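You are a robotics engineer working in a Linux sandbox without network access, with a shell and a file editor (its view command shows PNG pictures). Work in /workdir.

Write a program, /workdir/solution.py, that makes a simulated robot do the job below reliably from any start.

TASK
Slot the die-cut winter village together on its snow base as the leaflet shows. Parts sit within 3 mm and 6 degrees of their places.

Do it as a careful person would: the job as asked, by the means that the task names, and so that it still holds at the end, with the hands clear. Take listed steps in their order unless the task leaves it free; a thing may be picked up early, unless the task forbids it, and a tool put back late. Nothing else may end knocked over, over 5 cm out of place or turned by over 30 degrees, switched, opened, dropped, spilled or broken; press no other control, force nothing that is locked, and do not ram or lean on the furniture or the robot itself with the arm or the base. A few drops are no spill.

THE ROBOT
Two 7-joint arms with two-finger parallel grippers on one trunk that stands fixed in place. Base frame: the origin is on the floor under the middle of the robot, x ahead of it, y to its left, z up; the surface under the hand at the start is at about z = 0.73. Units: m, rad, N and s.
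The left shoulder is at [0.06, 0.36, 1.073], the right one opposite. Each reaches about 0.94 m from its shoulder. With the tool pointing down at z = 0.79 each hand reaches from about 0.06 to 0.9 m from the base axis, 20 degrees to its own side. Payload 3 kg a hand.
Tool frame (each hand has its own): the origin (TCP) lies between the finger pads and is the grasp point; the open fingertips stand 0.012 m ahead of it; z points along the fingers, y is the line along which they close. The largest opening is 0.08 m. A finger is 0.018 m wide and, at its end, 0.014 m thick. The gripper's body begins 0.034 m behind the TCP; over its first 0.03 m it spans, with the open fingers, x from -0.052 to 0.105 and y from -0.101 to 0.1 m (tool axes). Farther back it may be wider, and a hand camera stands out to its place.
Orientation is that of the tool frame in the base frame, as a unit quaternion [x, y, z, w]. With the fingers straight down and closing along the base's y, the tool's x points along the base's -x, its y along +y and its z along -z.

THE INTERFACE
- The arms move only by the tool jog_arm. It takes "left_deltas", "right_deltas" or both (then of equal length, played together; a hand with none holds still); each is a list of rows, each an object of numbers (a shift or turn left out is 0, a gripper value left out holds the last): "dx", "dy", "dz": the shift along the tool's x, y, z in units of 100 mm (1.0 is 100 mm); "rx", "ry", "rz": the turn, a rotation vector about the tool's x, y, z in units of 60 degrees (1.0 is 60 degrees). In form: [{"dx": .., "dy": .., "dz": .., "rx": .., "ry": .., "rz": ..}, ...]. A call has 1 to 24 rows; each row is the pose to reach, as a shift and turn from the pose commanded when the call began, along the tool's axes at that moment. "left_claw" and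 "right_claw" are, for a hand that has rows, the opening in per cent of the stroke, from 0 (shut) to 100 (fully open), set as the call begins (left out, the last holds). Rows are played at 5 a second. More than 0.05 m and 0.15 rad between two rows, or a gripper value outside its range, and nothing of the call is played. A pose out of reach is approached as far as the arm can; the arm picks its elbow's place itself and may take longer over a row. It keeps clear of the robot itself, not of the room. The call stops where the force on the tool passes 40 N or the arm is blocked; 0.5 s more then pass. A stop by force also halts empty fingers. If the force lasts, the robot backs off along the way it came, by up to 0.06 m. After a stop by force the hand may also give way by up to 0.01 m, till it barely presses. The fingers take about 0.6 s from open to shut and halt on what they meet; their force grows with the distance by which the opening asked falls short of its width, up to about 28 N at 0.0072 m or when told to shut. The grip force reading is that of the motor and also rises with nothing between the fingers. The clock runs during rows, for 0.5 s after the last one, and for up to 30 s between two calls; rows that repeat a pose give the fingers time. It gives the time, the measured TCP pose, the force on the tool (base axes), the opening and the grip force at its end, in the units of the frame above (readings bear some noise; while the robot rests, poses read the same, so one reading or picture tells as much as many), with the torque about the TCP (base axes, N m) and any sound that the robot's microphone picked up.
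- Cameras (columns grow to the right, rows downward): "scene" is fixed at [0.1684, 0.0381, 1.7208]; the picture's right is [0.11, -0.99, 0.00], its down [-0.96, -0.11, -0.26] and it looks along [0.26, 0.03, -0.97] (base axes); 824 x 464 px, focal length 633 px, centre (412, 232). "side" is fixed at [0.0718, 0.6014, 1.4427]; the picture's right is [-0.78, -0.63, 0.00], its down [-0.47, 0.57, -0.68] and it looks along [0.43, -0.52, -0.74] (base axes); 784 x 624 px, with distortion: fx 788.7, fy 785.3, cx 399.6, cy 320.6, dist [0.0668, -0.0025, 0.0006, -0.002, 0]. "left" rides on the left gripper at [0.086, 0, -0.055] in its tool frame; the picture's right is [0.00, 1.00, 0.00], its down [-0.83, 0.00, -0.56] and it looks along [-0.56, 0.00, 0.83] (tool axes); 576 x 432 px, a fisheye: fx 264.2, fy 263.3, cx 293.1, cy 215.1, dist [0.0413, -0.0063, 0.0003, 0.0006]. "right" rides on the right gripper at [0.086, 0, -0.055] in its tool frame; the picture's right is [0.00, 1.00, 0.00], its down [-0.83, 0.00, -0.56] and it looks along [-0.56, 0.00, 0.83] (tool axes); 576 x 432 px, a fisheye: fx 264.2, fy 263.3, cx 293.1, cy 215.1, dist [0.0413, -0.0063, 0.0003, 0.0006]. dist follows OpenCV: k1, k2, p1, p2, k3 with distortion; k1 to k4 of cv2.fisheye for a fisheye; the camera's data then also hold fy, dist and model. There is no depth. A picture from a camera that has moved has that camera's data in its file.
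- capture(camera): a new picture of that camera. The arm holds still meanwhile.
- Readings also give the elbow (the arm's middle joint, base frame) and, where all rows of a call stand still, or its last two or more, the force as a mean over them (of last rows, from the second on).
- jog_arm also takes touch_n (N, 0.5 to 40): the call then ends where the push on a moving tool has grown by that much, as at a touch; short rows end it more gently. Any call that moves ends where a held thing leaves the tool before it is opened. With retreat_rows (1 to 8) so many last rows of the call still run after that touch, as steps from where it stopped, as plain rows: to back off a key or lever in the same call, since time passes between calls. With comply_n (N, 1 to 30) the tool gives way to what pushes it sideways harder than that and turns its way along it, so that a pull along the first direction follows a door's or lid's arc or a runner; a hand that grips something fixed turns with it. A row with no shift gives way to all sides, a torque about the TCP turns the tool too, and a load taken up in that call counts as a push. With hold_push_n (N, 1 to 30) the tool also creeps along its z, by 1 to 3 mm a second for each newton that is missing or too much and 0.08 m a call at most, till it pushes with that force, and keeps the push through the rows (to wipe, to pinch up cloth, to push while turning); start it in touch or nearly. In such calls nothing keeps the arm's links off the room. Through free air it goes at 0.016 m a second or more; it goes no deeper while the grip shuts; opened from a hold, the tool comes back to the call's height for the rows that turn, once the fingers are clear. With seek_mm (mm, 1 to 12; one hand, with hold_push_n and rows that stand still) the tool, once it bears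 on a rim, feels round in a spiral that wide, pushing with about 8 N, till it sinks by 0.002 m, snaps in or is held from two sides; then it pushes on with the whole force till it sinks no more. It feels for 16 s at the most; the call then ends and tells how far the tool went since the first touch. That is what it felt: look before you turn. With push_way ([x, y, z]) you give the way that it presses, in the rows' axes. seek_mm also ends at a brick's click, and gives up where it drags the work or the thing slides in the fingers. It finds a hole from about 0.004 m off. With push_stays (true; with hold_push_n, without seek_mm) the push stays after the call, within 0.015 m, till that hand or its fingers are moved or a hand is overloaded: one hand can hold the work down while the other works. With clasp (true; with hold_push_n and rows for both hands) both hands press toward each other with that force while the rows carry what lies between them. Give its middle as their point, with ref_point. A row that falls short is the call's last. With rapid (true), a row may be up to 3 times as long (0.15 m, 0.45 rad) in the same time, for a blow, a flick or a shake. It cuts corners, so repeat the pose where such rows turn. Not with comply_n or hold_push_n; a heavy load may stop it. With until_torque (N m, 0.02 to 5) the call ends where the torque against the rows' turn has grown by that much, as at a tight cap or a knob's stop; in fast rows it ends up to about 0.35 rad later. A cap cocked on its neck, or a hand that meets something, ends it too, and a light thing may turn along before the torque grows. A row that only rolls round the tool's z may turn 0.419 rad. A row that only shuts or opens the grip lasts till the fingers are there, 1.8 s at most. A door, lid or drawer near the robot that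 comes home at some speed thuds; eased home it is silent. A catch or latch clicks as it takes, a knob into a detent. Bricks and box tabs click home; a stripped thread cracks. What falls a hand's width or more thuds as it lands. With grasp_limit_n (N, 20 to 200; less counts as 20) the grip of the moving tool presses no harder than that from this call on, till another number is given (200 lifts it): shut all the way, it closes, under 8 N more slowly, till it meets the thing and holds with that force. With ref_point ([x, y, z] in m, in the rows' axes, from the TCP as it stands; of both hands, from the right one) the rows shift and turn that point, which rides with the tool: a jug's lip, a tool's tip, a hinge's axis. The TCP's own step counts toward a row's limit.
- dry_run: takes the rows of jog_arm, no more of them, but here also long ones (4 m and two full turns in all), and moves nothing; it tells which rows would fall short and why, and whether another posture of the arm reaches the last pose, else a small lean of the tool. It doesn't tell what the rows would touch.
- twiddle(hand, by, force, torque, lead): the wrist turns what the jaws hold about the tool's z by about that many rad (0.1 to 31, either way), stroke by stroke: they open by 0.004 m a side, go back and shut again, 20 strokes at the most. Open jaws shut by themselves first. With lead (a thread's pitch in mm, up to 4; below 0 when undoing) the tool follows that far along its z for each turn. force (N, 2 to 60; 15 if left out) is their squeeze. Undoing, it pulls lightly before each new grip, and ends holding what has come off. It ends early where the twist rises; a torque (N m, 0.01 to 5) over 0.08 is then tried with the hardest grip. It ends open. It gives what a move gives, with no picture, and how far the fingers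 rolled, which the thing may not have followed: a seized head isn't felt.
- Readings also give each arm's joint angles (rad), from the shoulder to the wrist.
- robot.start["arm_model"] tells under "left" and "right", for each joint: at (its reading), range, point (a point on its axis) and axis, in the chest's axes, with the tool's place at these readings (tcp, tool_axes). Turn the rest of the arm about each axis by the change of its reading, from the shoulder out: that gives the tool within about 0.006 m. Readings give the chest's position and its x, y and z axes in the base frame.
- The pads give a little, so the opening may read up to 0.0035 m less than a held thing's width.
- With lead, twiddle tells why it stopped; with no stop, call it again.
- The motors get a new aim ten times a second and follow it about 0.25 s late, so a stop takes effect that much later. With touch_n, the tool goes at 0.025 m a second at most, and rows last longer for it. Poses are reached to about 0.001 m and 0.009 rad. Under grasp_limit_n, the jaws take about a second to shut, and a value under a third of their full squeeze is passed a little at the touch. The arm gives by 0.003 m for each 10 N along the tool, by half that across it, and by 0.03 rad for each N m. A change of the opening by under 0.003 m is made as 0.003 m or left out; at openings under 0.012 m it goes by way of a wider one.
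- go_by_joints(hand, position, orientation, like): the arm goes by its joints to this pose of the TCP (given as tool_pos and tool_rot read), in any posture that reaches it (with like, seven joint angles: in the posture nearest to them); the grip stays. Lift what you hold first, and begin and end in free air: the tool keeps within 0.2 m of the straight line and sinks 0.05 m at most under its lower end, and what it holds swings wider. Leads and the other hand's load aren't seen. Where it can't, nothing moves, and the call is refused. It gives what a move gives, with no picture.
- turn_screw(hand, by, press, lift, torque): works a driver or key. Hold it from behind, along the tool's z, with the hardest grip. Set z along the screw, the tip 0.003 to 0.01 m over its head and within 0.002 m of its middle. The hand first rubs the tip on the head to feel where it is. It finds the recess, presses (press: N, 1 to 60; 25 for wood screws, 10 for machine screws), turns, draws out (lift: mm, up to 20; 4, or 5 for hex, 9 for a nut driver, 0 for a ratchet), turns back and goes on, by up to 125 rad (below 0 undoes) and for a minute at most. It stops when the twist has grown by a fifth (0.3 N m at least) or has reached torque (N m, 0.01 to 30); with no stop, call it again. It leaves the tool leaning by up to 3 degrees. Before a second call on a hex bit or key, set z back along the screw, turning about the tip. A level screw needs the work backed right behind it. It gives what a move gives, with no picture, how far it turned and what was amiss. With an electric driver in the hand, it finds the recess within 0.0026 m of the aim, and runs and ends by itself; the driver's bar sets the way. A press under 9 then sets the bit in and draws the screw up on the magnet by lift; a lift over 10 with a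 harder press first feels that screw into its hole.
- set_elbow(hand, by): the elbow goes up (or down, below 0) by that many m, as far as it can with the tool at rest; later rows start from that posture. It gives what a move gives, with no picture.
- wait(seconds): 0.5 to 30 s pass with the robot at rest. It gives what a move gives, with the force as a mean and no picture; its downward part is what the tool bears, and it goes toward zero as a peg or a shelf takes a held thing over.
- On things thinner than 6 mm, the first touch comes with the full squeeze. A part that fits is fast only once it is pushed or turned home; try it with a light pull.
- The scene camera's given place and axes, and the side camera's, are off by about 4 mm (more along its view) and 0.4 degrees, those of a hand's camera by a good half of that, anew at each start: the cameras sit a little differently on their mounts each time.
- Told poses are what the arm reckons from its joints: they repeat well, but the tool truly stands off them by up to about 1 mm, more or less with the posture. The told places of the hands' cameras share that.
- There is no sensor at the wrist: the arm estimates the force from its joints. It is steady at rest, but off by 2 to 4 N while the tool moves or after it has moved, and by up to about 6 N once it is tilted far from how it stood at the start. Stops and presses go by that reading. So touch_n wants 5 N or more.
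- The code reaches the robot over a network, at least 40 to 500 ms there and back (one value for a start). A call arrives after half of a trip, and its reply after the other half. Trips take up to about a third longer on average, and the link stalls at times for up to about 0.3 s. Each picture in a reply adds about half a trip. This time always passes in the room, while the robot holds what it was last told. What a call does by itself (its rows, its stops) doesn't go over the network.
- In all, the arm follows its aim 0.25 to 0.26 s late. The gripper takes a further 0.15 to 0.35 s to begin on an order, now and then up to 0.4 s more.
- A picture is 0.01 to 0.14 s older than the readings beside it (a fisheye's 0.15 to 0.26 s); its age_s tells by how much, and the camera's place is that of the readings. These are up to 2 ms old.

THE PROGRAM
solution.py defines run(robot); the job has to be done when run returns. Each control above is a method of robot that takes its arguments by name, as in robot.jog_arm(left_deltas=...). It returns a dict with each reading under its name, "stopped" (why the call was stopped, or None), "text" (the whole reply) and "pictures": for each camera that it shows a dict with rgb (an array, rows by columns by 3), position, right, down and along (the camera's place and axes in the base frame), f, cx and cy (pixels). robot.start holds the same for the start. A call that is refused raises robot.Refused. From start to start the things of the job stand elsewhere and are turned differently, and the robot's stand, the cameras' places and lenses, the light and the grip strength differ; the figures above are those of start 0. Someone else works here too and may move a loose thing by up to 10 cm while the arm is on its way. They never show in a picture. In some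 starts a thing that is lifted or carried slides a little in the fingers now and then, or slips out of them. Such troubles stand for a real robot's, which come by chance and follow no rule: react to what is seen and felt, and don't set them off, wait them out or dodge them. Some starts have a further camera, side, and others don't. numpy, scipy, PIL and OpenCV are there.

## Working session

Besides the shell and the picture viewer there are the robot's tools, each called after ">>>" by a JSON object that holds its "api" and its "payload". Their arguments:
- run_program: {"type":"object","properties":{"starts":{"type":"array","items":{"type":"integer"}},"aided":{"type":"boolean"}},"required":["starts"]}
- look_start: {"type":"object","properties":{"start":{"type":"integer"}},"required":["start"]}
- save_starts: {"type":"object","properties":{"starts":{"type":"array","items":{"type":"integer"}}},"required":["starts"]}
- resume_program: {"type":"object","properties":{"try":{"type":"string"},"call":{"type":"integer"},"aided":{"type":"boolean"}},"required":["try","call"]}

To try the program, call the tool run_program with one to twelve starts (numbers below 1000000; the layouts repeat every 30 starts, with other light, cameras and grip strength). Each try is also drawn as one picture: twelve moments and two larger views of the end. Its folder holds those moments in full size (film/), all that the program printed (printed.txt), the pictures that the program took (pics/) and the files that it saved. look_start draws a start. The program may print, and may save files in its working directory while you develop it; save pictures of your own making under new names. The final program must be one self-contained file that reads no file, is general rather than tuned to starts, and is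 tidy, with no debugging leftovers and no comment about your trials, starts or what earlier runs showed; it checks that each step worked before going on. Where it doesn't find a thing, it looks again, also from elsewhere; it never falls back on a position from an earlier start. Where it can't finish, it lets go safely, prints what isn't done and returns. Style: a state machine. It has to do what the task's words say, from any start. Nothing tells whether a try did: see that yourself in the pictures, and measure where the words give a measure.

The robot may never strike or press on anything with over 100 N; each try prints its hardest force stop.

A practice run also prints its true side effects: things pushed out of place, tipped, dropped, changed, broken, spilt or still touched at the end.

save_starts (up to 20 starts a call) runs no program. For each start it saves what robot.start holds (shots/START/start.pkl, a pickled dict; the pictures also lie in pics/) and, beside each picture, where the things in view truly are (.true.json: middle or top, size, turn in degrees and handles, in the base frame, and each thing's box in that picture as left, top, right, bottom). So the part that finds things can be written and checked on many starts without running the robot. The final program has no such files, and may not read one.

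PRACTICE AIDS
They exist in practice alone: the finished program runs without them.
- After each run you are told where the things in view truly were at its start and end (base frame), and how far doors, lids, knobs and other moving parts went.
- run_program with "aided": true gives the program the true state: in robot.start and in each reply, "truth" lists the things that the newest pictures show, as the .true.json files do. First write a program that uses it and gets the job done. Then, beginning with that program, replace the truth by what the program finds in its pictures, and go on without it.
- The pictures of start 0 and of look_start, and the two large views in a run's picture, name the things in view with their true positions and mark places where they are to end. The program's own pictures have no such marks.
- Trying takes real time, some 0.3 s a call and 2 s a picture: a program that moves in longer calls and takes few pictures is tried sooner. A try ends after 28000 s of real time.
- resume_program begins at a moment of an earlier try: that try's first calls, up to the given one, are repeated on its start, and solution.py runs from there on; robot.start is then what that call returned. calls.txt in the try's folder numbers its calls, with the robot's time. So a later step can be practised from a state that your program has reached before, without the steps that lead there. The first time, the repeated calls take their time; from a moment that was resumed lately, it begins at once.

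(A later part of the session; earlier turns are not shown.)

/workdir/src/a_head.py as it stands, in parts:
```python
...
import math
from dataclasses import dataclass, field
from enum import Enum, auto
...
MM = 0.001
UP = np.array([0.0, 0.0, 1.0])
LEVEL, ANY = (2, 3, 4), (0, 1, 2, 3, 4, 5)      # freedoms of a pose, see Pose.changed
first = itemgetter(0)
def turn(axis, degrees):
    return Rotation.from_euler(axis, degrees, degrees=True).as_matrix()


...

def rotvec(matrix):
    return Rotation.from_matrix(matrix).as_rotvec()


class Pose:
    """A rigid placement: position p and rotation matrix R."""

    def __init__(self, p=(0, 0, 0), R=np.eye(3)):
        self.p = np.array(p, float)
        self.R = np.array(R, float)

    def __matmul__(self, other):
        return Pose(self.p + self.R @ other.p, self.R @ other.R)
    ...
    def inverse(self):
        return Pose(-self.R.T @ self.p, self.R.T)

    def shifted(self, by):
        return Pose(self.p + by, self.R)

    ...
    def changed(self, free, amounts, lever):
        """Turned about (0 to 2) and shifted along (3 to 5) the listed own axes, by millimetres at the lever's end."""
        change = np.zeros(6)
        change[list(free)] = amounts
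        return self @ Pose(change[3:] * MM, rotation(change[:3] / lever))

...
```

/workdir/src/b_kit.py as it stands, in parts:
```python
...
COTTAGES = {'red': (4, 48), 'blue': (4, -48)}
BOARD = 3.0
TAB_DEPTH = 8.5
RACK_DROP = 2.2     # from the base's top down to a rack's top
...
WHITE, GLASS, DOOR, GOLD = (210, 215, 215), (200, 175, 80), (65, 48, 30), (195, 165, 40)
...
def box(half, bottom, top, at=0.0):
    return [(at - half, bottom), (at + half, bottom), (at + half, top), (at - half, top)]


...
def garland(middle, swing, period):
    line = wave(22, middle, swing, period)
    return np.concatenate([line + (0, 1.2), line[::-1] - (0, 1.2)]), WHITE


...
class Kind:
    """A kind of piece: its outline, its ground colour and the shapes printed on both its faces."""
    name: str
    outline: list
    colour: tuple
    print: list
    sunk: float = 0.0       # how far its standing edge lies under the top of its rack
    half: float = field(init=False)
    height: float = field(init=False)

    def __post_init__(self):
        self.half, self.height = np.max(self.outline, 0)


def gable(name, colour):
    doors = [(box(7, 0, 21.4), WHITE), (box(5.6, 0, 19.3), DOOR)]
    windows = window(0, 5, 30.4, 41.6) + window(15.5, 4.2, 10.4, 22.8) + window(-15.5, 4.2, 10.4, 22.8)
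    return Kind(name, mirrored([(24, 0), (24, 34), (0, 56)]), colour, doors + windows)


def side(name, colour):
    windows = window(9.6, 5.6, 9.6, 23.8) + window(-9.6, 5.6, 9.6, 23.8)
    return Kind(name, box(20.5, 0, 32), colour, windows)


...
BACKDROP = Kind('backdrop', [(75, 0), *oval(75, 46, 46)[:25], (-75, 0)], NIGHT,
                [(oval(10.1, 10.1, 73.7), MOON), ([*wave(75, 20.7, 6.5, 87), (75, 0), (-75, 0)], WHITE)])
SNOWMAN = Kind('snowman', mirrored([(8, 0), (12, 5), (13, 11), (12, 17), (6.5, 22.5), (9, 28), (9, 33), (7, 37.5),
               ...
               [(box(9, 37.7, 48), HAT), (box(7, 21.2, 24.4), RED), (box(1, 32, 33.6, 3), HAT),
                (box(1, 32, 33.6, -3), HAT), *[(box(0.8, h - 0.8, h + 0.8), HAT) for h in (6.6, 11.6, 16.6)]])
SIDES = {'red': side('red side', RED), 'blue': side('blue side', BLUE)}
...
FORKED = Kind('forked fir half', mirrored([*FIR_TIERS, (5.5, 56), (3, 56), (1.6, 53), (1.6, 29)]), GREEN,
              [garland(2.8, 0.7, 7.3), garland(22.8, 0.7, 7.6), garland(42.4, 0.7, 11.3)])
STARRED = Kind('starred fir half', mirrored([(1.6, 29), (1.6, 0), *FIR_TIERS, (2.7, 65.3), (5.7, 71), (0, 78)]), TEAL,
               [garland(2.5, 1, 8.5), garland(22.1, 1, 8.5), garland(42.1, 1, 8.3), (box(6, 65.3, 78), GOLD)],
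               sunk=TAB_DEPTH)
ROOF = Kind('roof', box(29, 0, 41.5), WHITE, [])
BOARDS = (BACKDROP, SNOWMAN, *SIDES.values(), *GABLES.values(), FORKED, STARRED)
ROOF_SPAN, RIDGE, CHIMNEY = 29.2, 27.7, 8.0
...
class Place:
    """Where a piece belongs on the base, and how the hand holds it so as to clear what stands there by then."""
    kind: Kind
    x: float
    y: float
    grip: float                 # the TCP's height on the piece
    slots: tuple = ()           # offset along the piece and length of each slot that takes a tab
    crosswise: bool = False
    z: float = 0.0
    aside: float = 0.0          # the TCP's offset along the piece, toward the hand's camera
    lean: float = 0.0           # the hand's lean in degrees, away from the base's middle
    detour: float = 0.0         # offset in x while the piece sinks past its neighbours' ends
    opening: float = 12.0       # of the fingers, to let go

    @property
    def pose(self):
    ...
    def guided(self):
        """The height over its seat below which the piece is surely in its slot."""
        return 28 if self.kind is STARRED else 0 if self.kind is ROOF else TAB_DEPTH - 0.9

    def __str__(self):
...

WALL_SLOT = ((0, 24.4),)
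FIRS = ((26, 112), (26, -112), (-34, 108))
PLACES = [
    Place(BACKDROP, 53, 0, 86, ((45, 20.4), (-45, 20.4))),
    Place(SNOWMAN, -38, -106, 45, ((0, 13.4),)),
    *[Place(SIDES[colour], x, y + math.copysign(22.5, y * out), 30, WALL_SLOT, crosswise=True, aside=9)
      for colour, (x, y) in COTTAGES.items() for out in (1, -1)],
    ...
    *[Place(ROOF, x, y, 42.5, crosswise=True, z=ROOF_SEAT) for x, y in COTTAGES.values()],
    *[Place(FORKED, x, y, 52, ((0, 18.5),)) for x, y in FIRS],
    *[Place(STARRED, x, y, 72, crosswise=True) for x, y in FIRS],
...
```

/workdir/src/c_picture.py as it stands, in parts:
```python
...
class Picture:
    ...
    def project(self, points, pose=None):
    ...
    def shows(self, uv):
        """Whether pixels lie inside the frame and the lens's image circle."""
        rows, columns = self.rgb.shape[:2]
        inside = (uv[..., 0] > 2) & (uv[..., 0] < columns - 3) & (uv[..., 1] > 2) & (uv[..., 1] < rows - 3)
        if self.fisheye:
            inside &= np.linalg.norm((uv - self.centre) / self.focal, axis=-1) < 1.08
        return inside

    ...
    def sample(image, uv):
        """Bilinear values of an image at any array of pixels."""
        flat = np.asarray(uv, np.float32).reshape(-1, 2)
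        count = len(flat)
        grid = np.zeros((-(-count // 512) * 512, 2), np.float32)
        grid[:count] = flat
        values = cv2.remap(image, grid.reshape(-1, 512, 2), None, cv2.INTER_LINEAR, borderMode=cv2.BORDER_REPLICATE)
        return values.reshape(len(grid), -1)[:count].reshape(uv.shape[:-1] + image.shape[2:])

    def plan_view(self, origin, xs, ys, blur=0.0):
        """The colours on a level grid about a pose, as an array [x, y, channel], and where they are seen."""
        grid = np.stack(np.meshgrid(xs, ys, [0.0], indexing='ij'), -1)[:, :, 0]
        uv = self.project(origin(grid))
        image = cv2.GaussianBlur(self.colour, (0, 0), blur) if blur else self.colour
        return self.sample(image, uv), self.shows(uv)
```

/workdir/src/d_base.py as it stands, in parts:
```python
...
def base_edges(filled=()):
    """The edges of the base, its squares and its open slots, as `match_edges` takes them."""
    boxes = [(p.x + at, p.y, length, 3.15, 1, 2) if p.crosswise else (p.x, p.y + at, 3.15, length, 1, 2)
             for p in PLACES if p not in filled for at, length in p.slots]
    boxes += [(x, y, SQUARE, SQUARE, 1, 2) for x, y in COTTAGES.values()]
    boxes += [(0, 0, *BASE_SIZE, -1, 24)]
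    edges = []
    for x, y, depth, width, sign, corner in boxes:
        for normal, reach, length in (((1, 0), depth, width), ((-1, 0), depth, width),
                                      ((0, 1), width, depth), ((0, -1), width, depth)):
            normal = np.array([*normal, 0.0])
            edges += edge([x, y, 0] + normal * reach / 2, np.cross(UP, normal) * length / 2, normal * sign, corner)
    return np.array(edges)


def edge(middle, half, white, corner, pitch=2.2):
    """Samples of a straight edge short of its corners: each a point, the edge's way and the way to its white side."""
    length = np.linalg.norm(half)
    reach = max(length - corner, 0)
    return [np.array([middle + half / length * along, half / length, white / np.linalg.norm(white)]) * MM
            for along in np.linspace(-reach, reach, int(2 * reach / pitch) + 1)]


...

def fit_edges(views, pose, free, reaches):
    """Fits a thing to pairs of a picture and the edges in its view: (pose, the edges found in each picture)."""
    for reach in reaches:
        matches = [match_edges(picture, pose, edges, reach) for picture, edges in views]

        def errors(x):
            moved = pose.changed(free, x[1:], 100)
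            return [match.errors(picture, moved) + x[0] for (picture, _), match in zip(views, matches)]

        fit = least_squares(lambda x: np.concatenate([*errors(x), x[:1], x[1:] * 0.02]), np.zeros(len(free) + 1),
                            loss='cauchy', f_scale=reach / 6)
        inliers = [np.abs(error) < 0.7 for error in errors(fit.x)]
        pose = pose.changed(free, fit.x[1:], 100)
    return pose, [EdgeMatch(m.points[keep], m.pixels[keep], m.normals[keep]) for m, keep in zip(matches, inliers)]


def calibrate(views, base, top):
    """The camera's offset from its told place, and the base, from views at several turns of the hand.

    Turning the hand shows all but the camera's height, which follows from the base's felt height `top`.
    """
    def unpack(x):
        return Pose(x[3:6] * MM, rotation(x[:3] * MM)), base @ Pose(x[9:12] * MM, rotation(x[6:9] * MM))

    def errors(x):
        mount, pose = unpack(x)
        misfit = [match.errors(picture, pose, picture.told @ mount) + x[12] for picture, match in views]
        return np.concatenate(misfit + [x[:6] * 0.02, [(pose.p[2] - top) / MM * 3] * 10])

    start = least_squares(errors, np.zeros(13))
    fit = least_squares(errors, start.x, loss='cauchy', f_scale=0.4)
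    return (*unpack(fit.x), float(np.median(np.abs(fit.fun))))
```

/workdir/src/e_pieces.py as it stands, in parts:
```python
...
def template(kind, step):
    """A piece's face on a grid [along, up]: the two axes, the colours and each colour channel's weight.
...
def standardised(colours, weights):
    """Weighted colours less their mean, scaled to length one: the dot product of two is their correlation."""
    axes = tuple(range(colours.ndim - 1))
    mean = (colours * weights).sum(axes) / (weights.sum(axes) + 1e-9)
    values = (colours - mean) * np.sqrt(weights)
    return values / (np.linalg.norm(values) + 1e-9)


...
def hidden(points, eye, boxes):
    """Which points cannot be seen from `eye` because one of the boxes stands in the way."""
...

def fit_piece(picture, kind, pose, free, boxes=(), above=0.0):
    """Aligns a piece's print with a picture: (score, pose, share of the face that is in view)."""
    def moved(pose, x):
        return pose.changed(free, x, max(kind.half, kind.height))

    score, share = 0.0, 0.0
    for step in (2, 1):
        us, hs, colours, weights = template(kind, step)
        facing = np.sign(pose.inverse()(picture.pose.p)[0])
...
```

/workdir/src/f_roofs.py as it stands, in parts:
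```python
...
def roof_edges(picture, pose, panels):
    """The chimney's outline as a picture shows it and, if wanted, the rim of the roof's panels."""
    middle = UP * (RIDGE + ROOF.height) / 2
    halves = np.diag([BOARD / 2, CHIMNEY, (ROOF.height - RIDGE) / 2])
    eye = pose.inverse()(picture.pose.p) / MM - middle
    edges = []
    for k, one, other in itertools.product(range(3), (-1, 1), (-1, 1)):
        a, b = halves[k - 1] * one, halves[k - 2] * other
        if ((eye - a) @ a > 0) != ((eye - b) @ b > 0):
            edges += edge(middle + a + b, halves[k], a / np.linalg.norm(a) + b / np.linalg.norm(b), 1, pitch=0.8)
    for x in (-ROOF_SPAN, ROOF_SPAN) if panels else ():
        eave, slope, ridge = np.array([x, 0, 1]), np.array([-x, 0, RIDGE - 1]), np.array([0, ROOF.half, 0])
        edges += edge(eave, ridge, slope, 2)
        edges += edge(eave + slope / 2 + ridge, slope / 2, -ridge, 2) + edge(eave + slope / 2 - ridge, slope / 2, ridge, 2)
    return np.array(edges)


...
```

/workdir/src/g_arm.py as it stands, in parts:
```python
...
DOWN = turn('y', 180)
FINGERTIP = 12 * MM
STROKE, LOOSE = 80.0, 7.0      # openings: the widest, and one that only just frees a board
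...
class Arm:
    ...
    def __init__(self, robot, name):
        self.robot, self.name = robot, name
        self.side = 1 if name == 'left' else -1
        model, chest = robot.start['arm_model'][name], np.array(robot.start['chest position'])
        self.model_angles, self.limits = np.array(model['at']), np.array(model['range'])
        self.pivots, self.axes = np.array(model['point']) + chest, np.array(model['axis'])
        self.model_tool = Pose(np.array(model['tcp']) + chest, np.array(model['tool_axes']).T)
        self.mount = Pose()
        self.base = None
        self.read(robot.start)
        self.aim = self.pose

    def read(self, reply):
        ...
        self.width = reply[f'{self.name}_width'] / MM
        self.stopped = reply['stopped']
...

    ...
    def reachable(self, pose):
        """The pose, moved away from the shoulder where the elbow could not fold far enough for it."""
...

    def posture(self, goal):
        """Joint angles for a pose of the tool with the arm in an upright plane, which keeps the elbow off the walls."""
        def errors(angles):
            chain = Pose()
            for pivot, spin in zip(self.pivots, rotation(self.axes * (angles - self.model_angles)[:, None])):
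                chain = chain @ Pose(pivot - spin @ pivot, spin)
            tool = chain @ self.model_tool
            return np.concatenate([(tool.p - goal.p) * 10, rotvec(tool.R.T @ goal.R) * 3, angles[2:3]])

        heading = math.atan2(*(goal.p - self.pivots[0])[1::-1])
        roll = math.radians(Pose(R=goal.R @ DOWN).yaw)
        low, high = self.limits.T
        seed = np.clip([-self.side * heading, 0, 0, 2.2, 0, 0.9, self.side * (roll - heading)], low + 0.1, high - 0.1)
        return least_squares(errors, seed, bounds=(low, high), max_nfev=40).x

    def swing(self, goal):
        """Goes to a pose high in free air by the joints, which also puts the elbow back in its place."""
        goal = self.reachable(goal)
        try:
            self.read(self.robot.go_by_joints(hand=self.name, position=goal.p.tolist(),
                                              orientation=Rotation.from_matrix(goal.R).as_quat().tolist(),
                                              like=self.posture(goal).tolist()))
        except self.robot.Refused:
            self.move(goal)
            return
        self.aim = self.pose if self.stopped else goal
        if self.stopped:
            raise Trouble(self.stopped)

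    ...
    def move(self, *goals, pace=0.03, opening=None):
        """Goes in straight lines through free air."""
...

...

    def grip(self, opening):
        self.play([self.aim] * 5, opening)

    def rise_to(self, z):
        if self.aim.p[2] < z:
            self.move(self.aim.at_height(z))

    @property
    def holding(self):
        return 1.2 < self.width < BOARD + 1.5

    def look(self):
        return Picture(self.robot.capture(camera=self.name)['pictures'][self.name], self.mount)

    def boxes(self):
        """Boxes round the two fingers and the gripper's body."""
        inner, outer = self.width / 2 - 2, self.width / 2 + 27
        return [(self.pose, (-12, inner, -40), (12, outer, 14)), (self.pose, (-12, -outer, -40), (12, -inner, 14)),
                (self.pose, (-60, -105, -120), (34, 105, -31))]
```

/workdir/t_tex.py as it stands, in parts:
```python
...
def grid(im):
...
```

```bash
cd /workdir
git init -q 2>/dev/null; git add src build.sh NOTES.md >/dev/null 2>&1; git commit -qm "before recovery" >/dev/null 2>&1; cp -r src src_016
mv src/h_job.py src/j_job.py; mv src/g_arm.py src/h_arm.py
python - <<'E'
def sub(f,a,b,n=1):
    s=open(f).read(); assert s.count(a)>=1,(f,a); open(f,'w').write(s.replace(a,b) if n==0 else s.replace(a,b,n))
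# --- head
sub('src/a_head.py','''def rotvec(matrix):
    return Rotation.from_matrix(matrix).as_rotvec()
''','''def rotvec(matrix):
    return Rotation.from_matrix(matrix).as_rotvec()


def unit(vector):
    return np.asarray(vector) / np.linalg.norm(vector)


def angle(one, other):
    """The angle between two directions, in degrees."""
    return math.degrees(math.acos(np.clip(unit(one) @ unit(other), -1, 1)))
''')
# --- base
sub('src/d_base.py','''def fit_edges(views, pose, free, reaches):
    """Fits a thing to pairs of a picture and the edges in its view: (pose, the edges found in each picture)."""''','''def fit_edges(views, pose, free, reaches, bleed=None):
    """Fits a thing to pairs of a picture and the edges in its view: (pose, the edges found in each picture).

    `bleed` is how many pixels an edge appears off toward its white side; it is fitted too where it isn't given.
    """''')
sub('src/d_base.py','''            return [match.errors(picture, moved) + x[0] for (picture, _), match in zip(views, matches)]''','''            offset = x[0] if bleed is None else bleed
            return [match.errors(picture, moved) + offset for (picture, _), match in zip(views, matches)]''')
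sub('src/d_base.py','''"""The camera's offset from its told place, and the base, from views at several turns of the hand.''','''"""The camera's offset from its told place, the base and the edges' bleed, from views at several turns of the hand.''')
sub('src/d_base.py','float(np.median(np.abs(fit.fun))))','fit.x[12])')
sub('src/d_base.py','white / np.linalg.norm(white)','unit(white)')
sub('src/f_roofs.py','a / np.linalg.norm(a) + b / np.linalg.norm(b)','unit(a) + unit(b)')
# --- pieces
s=open('src/e_pieces.py').read()
i=s.index('def fit_piece(')
s=s[:i]+'''def fit_piece(views, kind, pose, free, above=0.0):
    """Aligns a piece's print with pairs of a picture and the boxes in its view: (score, pose, share of it seen)."""
    def moved(pose, x):
        return (pose @ Pose(pivot)).changed(free, x, max(kind.half, kind.height)) @ Pose(-pivot)

    pivot = kind.middle if free == ANY else np.zeros(3)
    score, shares = 0.0, [0.0]
    for step in (2, 1):
        us, hs, colours, weights = template(kind, step)
        colours, weights = colours.reshape(-1, 3), weights.reshape(-1, 3)
        faces, goals, shares = [], [], [0.0]
        for picture, boxes in views:
            toward = unit(pose.inverse()(picture.pose.p) - kind.middle)[0]
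            points = grid([np.sign(toward) * BOARD / 2], us, hs) * MM
            wanted = (weights[:, 1] > 0) & (points[:, 2] > above * MM)
            use = wanted & picture.shows(picture.project(pose(points))) & ~hidden(pose(points), picture.pose.p, boxes)
            if use.sum() > 0.15 * wanted.sum() and abs(toward) > 0.17:
                shares.append(use.sum() / wanted.sum())
                worth = shares[-1] * abs(toward)
                faces.append((picture, picture.smooth if step > 1 else picture.colour, points[use], weights[use], worth))
                goals.append(standardised(colours[use], weights[use]).ravel() * worth)
        if not faces:
            return 0.0, pose, 0.0
        goal = unit(np.concatenate(goals))

        def look(pose):
            return unit(np.concatenate([standardised(picture.sample(image, picture.project(pose(points))), weights)
                                        * worth for picture, image, points, weights, worth in faces]).ravel() + 1e-12)

        for _ in range(12):
            now = look(pose)
            slopes = np.stack([(look(moved(pose, d)) - look(moved(pose, -d))) / (0.6 * step)
                               for d in np.eye(len(free)) * 0.3 * step], 1)
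            normal = slopes.T @ slopes + 1e-5 * np.eye(len(free))
            x = np.linalg.solve(normal, slopes.T @ (goal / max(now @ goal, 0.5) - now))
            pose = moved(pose, x / max(1, np.abs(x).max() / step))
            if np.abs(x).max() < 0.02:
                break
        score = float(look(pose) @ goal)
    return score, pose, max(shares)
'''
open('src/e_pieces.py','w').write(s)
sub('src/a_head.py','''class Pose:''','''def grid(*axes):
    """All points with coordinates from the three axes, as rows."""
    return np.stack(np.meshgrid(*axes, indexing='ij'), -1).reshape(-1, 3)


class Pose:''')
sub('src/c_picture.py','''        grid = np.stack(np.meshgrid(xs, ys, [0.0], indexing='ij'), -1)[:, :, 0]
        uv = self.project(origin(grid))
''','''        uv = self.project(origin(grid(xs, ys, [0.0]))).reshape(len(xs), len(ys), 2)
''')
s=open('src/c_picture.py').read()
s=s.replace('''        grid = np.zeros((-(-count // 512) * 512, 2), np.float32)
        grid[:count] = flat
        values = cv2.remap(image, grid.reshape(-1, 512, 2), None, cv2.INTER_LINEAR, borderMode=cv2.BORDER_REPLICATE)
        return values.reshape(len(grid), -1)''','''        padded = np.zeros((-(-count // 512) * 512, 2), np.float32)
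        padded[:count] = flat
        values = cv2.remap(image, padded.reshape(-1, 512, 2), None, cv2.INTER_LINEAR, borderMode=cv2.BORDER_REPLICATE)
        return values.reshape(len(padded), -1)''')
open('src/c_picture.py','w').write(s)
# --- kit
sub('src/b_kit.py','''    sunk: float = 0.0       # how far its standing edge lies under the top of its rack
    half: float = field(init=False)
    height: float = field(init=False)

    def __post_init__(self):
        self.half, self.height = np.max(self.outline, 0)
''','''    tabs: tuple = ()        # offset along the piece and length of each tab

    def __post_init__(self):
        self.half, self.height = np.max(self.outline, 0)
        self.middle = UP * self.height / 2 * MM
        self.sunk = 0.0 if self.tabs else TAB_DEPTH     # how far its standing edge lies under the top of its rack
''')
sub('src/b_kit.py','colour, doors + windows)','colour, doors + windows, ((0, 24),))')
sub('src/b_kit.py','box(20.5, 0, 32), colour, windows)','box(20.5, 0, 32), colour, windows, ((0, 24),))')
sub('src/b_kit.py',"(75, 0), (-75, 0)], WHITE)])","(75, 0), (-75, 0)], WHITE)],\n                ((45, 20), (-45, 20)))")
sub('src/b_kit.py',"for h in (6.6, 11.6, 16.6)]])","for h in (6.6, 11.6, 16.6)]],\n               ((0, 13),))")
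sub('src/b_kit.py',"garland(42.4, 0.7, 11.3)])","garland(42.4, 0.7, 11.3)], ((0, 18.1),))")
sub('src/b_kit.py',"GOLD)],\n               sunk=TAB_DEPTH)","GOLD)])")
sub('src/b_kit.py',"    slots: tuple = ()           # offset along the piece and length of each slot that takes a tab\n","")
sub('src/b_kit.py',"WALL_SLOT = ((0, 24.4),)\n","")
sub('src/b_kit.py',", WALL_SLOT","",0)
sub('src/b_kit.py',", ((45, 20.4), (-45, 20.4)))",")")
sub('src/b_kit.py',", ((0, 13.4),))",")")
sub('src/b_kit.py',", ((0, 18.5),))",")")
sub('src/b_kit.py','''        """The height over its seat below which the piece is surely in its slot."""
        return 28 if self.kind is STARRED else 0 if self.kind is ROOF else TAB_DEPTH - 0.9
''','''        """The height over its seat below which the piece finds the rest of its way when it is let go."""
        return 24 if self.kind is STARRED else 14 if self.kind is ROOF else TAB_DEPTH - 3
''')
sub('src/d_base.py','''    boxes = [(p.x + at, p.y, length, 3.15, 1, 2) if p.crosswise else (p.x, p.y + at, 3.15, length, 1, 2)
             for p in PLACES if p not in filled for at, length in p.slots]''','''    boxes = [(p.x + at, p.y, tab + 0.4, SLOT, 1, 2) if p.crosswise else (p.x, p.y + at, SLOT, tab + 0.4, 1, 2)
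             for p in PLACES if p not in filled for at, tab in p.kind.tabs]''')
sub('src/b_kit.py','BOARD = 3.0\n','BOARD, SLOT = 3.0, 3.15\n')
sub('src/a_head.py','import dataclass, field','import dataclass, replace')
E
cat > src/g_fallen.py <<'E'


# ---------------------------------------------------------------- finding a piece that has fallen

ATTITUDES = [turn('z', heading) @ turn('y', tilt - 90) @ turn('x', spin)
             for tilt, count in ((0, 1), (30, 6), (55, 12), (75, 18), (90, 18))
             for heading in np.arange(count) * 360 / count for spin in range(0, 360, 15)]


@lru_cache(maxsize=None)
def cloud(kind, step=2):
    """Points all over a piece, with its tabs, in millimetres."""
    if kind is ROOF:
        panels = grid(np.arange(-ROOF_SPAN, ROOF_SPAN + 1, step), np.arange(-kind.half, kind.half + 1, step), [0.0])
        panels[:, 2] = RIDGE * (1 - np.abs(panels[:, 0]) / ROOF_SPAN)
        return np.concatenate([panels, grid([0], np.arange(-CHIMNEY, CHIMNEY + 1, step), np.arange(RIDGE, 43, step))])
    points = []
    for shape in (kind.outline, *[box(length / 2, -TAB_DEPTH, 0, at) for at, length in kind.tabs]):
        shape = np.array(shape, np.float32)
        points += [(0, *point) for a, b in zip(shape, np.roll(shape, 1, 0))
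                   for point in np.linspace(a, b, int(np.linalg.norm(b - a) / step) + 2)]
        points += [point for point in grid([0], np.arange(-76, 77, step), np.arange(-8, 93, step))
                   if cv2.pointPolygonTest(shape, tuple(map(float, point[1:])), False) > 0]
    return np.array(points)


def scan_attitudes(picture, boxes, kind, ground, reach):
    """Tries a piece in every attitude all round a level pose: the best scores on a grid, and a pose for each."""
    step = 4 if kind is BACKDROP else 2
    us, hs, colours, weights = template(kind, step)
    used = weights[..., 1] > 0
    points, weights = grid([0], us, hs)[used.ravel()] * MM, weights[used]
    values = np.hstack([standardised(colours[used], weights) * np.sqrt(weights), weights])
    rim, cells = round(1.3 * max(kind.half, kind.height / 2 + 5) / step), round(reach / step)
    axis = np.arange(-rim - cells, rim + cells + 1) * step * MM
    view, seen = picture.plan_view(ground, axis, axis, blur=0.4 * step)
    seen &= ~hidden(ground(grid(axis, axis, [0])), picture.pose.p, boxes).reshape(seen.shape)
    view[~seen] = np.median(view, (0, 1))
    squares, channels = view * view, cv2.split(view)
    eye = ground.inverse()(picture.pose.p)
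    poses, scores = [], []
    for attitude in ATTITUDES:
        if attitude[:, 0] @ unit(eye) < 0.25:
            continue
        lift = -((cloud(kind, 6) * MM - kind.middle) @ attitude[2]).min()
        pose = Pose(eye * lift / eye[2] - attitude @ kind.middle, attitude)
        rays = pose(points) - eye
        at = np.round((eye - rays * eye[2] / rays[:, 2:])[:, :2] / (step * MM)).astype(int).clip(-rim, rim) + rim
        kernel = np.zeros((2 * rim + 1, 2 * rim + 1, 6), np.float32)
        np.add.at(kernel, tuple(at.T), values)
        spread = cv2.matchTemplate(squares, kernel[..., 3:], cv2.TM_CCORR)
        for k, channel in enumerate(channels):
            spread -= cv2.matchTemplate(channel, kernel[..., 3 + k], cv2.TM_CCORR) ** 2 / weights[:, k].sum()
        scores.append(cv2.matchTemplate(view, kernel[..., :3], cv2.TM_CCORR)
                      / np.sqrt(np.maximum(spread, 0) + 0.004 * weights.sum()))
        poses.append(pose)
    return np.array(scores), lambda k, i, j: ground @ poses[k].shifted([axis[rim + i], axis[rim + j], 0])


def search_fallen(picture, boxes, kind, ground):
    """Where a board may lie, lean or stand near a level pose: a list of (score, pose), the likeliest first."""
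    scores, pose_at = scan_attitudes(picture, boxes, kind, ground, 120)
    best = scores.max(0)
    peaks = np.argwhere((best > 0.35) & (best == maximum_filter(best, 15)))
    found = []
    for i, j in sorted(peaks, key=lambda peak: -best[tuple(peak)])[:4]:
        middle, eye = pose_at(scores[:, i, j].argmax(), i, j)(kind.middle), picture.pose.p
        spot = Pose(eye + (middle - eye) * (eye[2] - ground.p[2]) / (eye[2] - middle[2]), ground.R)
        close, close_pose = scan_attitudes(picture, boxes, kind, spot, 10)
        for k in np.argsort(-close.max((1, 2)))[:4]:
            pose = close_pose(k, *np.unravel_index(close[k].argmax(), close[k].shape))
            score, pose, share = fit_piece([(picture, boxes)], kind, pose, ANY)
            if share > 0.4 and abs(pose(cloud(kind, 6) * MM)[:, 2].min() - ground.p[2] - 0.015) < 0.04:
                found.append((score, pose))
    return sorted(found, key=first, reverse=True)
E
cat > src/i_grips.py <<'E'


# ---------------------------------------------------------------- ways to take a piece

@dataclass(eq=False)
class Grip:
    """The tool's pose in a piece's frame, the span between the fingers, their opening before, and how good it is."""
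    hold: Pose
    span: float = BOARD
    opening: float = 20.0
    merit: float = 0.0


def hand_shape(opening):
    """The hand as boxes in the tool's frame, in millimetres. They run back to the wrist, so they cover its approach."""
    inner = opening / 2
    finger = [(-9, 9, inner, inner + 15.3, 12), (-10, 10, inner, inner + 21, -3), (-11, 11, inner, inner + 27, -13)]
    parts = [*finger, *[(x0, x1, -y1, -y0, z) for x0, x1, y0, y1, z in finger],
             (-31, 31, -100, 100, -34), (-52, 0, -14, 14, -42), (0, 105, -26, 26, -40), (-60, 60, -60, 60, -115)]
    return [(np.array([x0, y0, -250]), np.array([x1, y1, z])) for x0, x1, y0, y1, z in parts]


@lru_cache(maxsize=None)
def hand_cloud(opening):
    """Points over the front part of the hand."""
    return np.concatenate([grid(np.linspace(low[0], high[0], 9), np.linspace(low[1], high[1], 15),
                                high[2] - np.array([0, 5, 10, 20, 35, 50, 70]))
                           for low, high in hand_shape(opening)]) * MM


def clearance(tool, opening, points):
    """The gap between the hand and the nearest of some points, in millimetres."""
    local = tool.inverse()(points) / MM
    return min(np.maximum(low - local, local - high).max(1).min() for low, high in hand_shape(opening))


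def face_grips(kind):
    """Grips on a board's two faces, from all round its outline."""
    points = cloud(kind)
    for lean, offset in itertools.product(range(0, 360, 15), (0, -0.5, 0.5)):
        frame = Pose(R=turn('x', lean)) @ Pose(np.array([0, offset * kind.half, 0]) * MM)
        frame = frame.shifted(kind.middle)
        local = frame.inverse()(points * MM) / MM
        band = local[np.abs(local[:, 1]) < 9, 2]
        if len(band) and (band > band.max() - 13).sum() > 30:
            for yaw, opening in itertools.product((90, -90), (20, 11)):
                yield Grip(frame @ Pose(UP * (band.max() - 1) * MM, turn('z', yaw) @ DOWN), BOARD, opening, 4 + opening / 10)


def edge_grips(kind):
    """Pinches with the fingertips on two opposite edges of a board, the hand over the face that its x axis leaves."""
    points = cloud(kind, 1)
    along, up = np.eye(3)[1:]
    spans = [((0, 0, h), along, 2 * points[np.abs(points[:, 2] - h) < 1.2, 1].max(), 0)
             for h in np.arange(1, kind.height - 12, 5)]
    spans += [((0, at, -5), along, length, -1.5) for at, length in kind.tabs]
    spans += [((0, 0, (kind.height - TAB_DEPTH) / 2), up, kind.height + TAB_DEPTH, -1)]
    leans = ((0, 0), (0, -6), (0, 6), (20, 9), (-20, -9), (40, 9), (-40, -9))
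    for (middle, axis, span, merit), (lean, shift), way, depth in itertools.product(spans, leans, (1, -1), (2.5, 8)):
        square = np.array([np.cross(axis * way, (-1, 0, 0)), axis * way, (-1, 0, 0)]).T
        hold = Pose((np.array(middle) - (depth, 0, 0)) * MM, square @ turn('y', lean)) @ Pose([shift * MM, 0, -FINGERTIP])
        if span < STROKE - 10 and clearance(hold, span + 1, points * MM) > 0:
            yield Grip(hold, span, span + 9, merit + depth / 3 - abs(lean) / 20 - abs(shift) / 12)


def hands_apart(giving, taking):
    """The gap between two hands on one piece."""
    return min(clearance(giving.hold, giving.span + 9, taking.hold(hand_cloud(taking.opening))),
               clearance(taking.hold, taking.opening, giving.hold(hand_cloud(round(giving.span + 9)))))


def presentation(giving, taking, side):
    """How to turn a piece so that the two hands on it come from above, the giving one leaning to its own side."""
    one, other = -giving.hold.R[:, 2], -taking.hold.R[:, 2]
    lateral = unit(one - other) * side
    up = one + other if angle(one, other) < 170 else taking.hold.R[:, 0]
    up = unit(up - (up @ lateral) * lateral)
    return np.array([np.cross(lateral, up), lateral, up])
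E
python - <<'E'
def sub(f,a,b,n=1):
    s=open(f).read(); assert s.count(a)>=1,(f,a); open(f,'w').write(s.replace(a,b) if n==0 else s.replace(a,b,n))
f='src/h_arm.py'
sub(f,'''        self.mount = Pose()
''','''        self.mount, self.bleed = Pose(), None
''')
sub(f,'''        """Joint angles for a pose of the tool with the arm in an upright plane, which keeps the elbow off the walls."""''','''        """Joint angles for a pose of the tool, and whether they reach it.

        The arm stays in an upright plane, which keeps the elbow off the walls.
        """''')
sub(f,'''        return least_squares(errors, seed, bounds=(low, high), max_nfev=40).x
''','''        fit = least_squares(errors, seed, bounds=(low + 0.03, high - 0.03), max_nfev=40)
        return fit.x, np.abs(fit.fun[:6]).max() < 0.02

    def reaches(self, pose):
        return np.linalg.norm(self.reachable(pose).p - pose.p) < MM and self.posture(pose)[1]
''')
sub(f,'like=self.posture(goal).tolist()','like=self.posture(goal)[0].tolist()')
sub(f,'''    @property
    def holding(self):
        return 1.2 < self.width < BOARD + 1.5
''','''    def draw_back(self, by):
        self.move(self.aim @ Pose([0, 0, -by]), pace=0.01)

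    def holds(self, span):
        return max(span - 5, 1.0) < self.width < span + 1.5
''')
E
```

```text
(no output)
```

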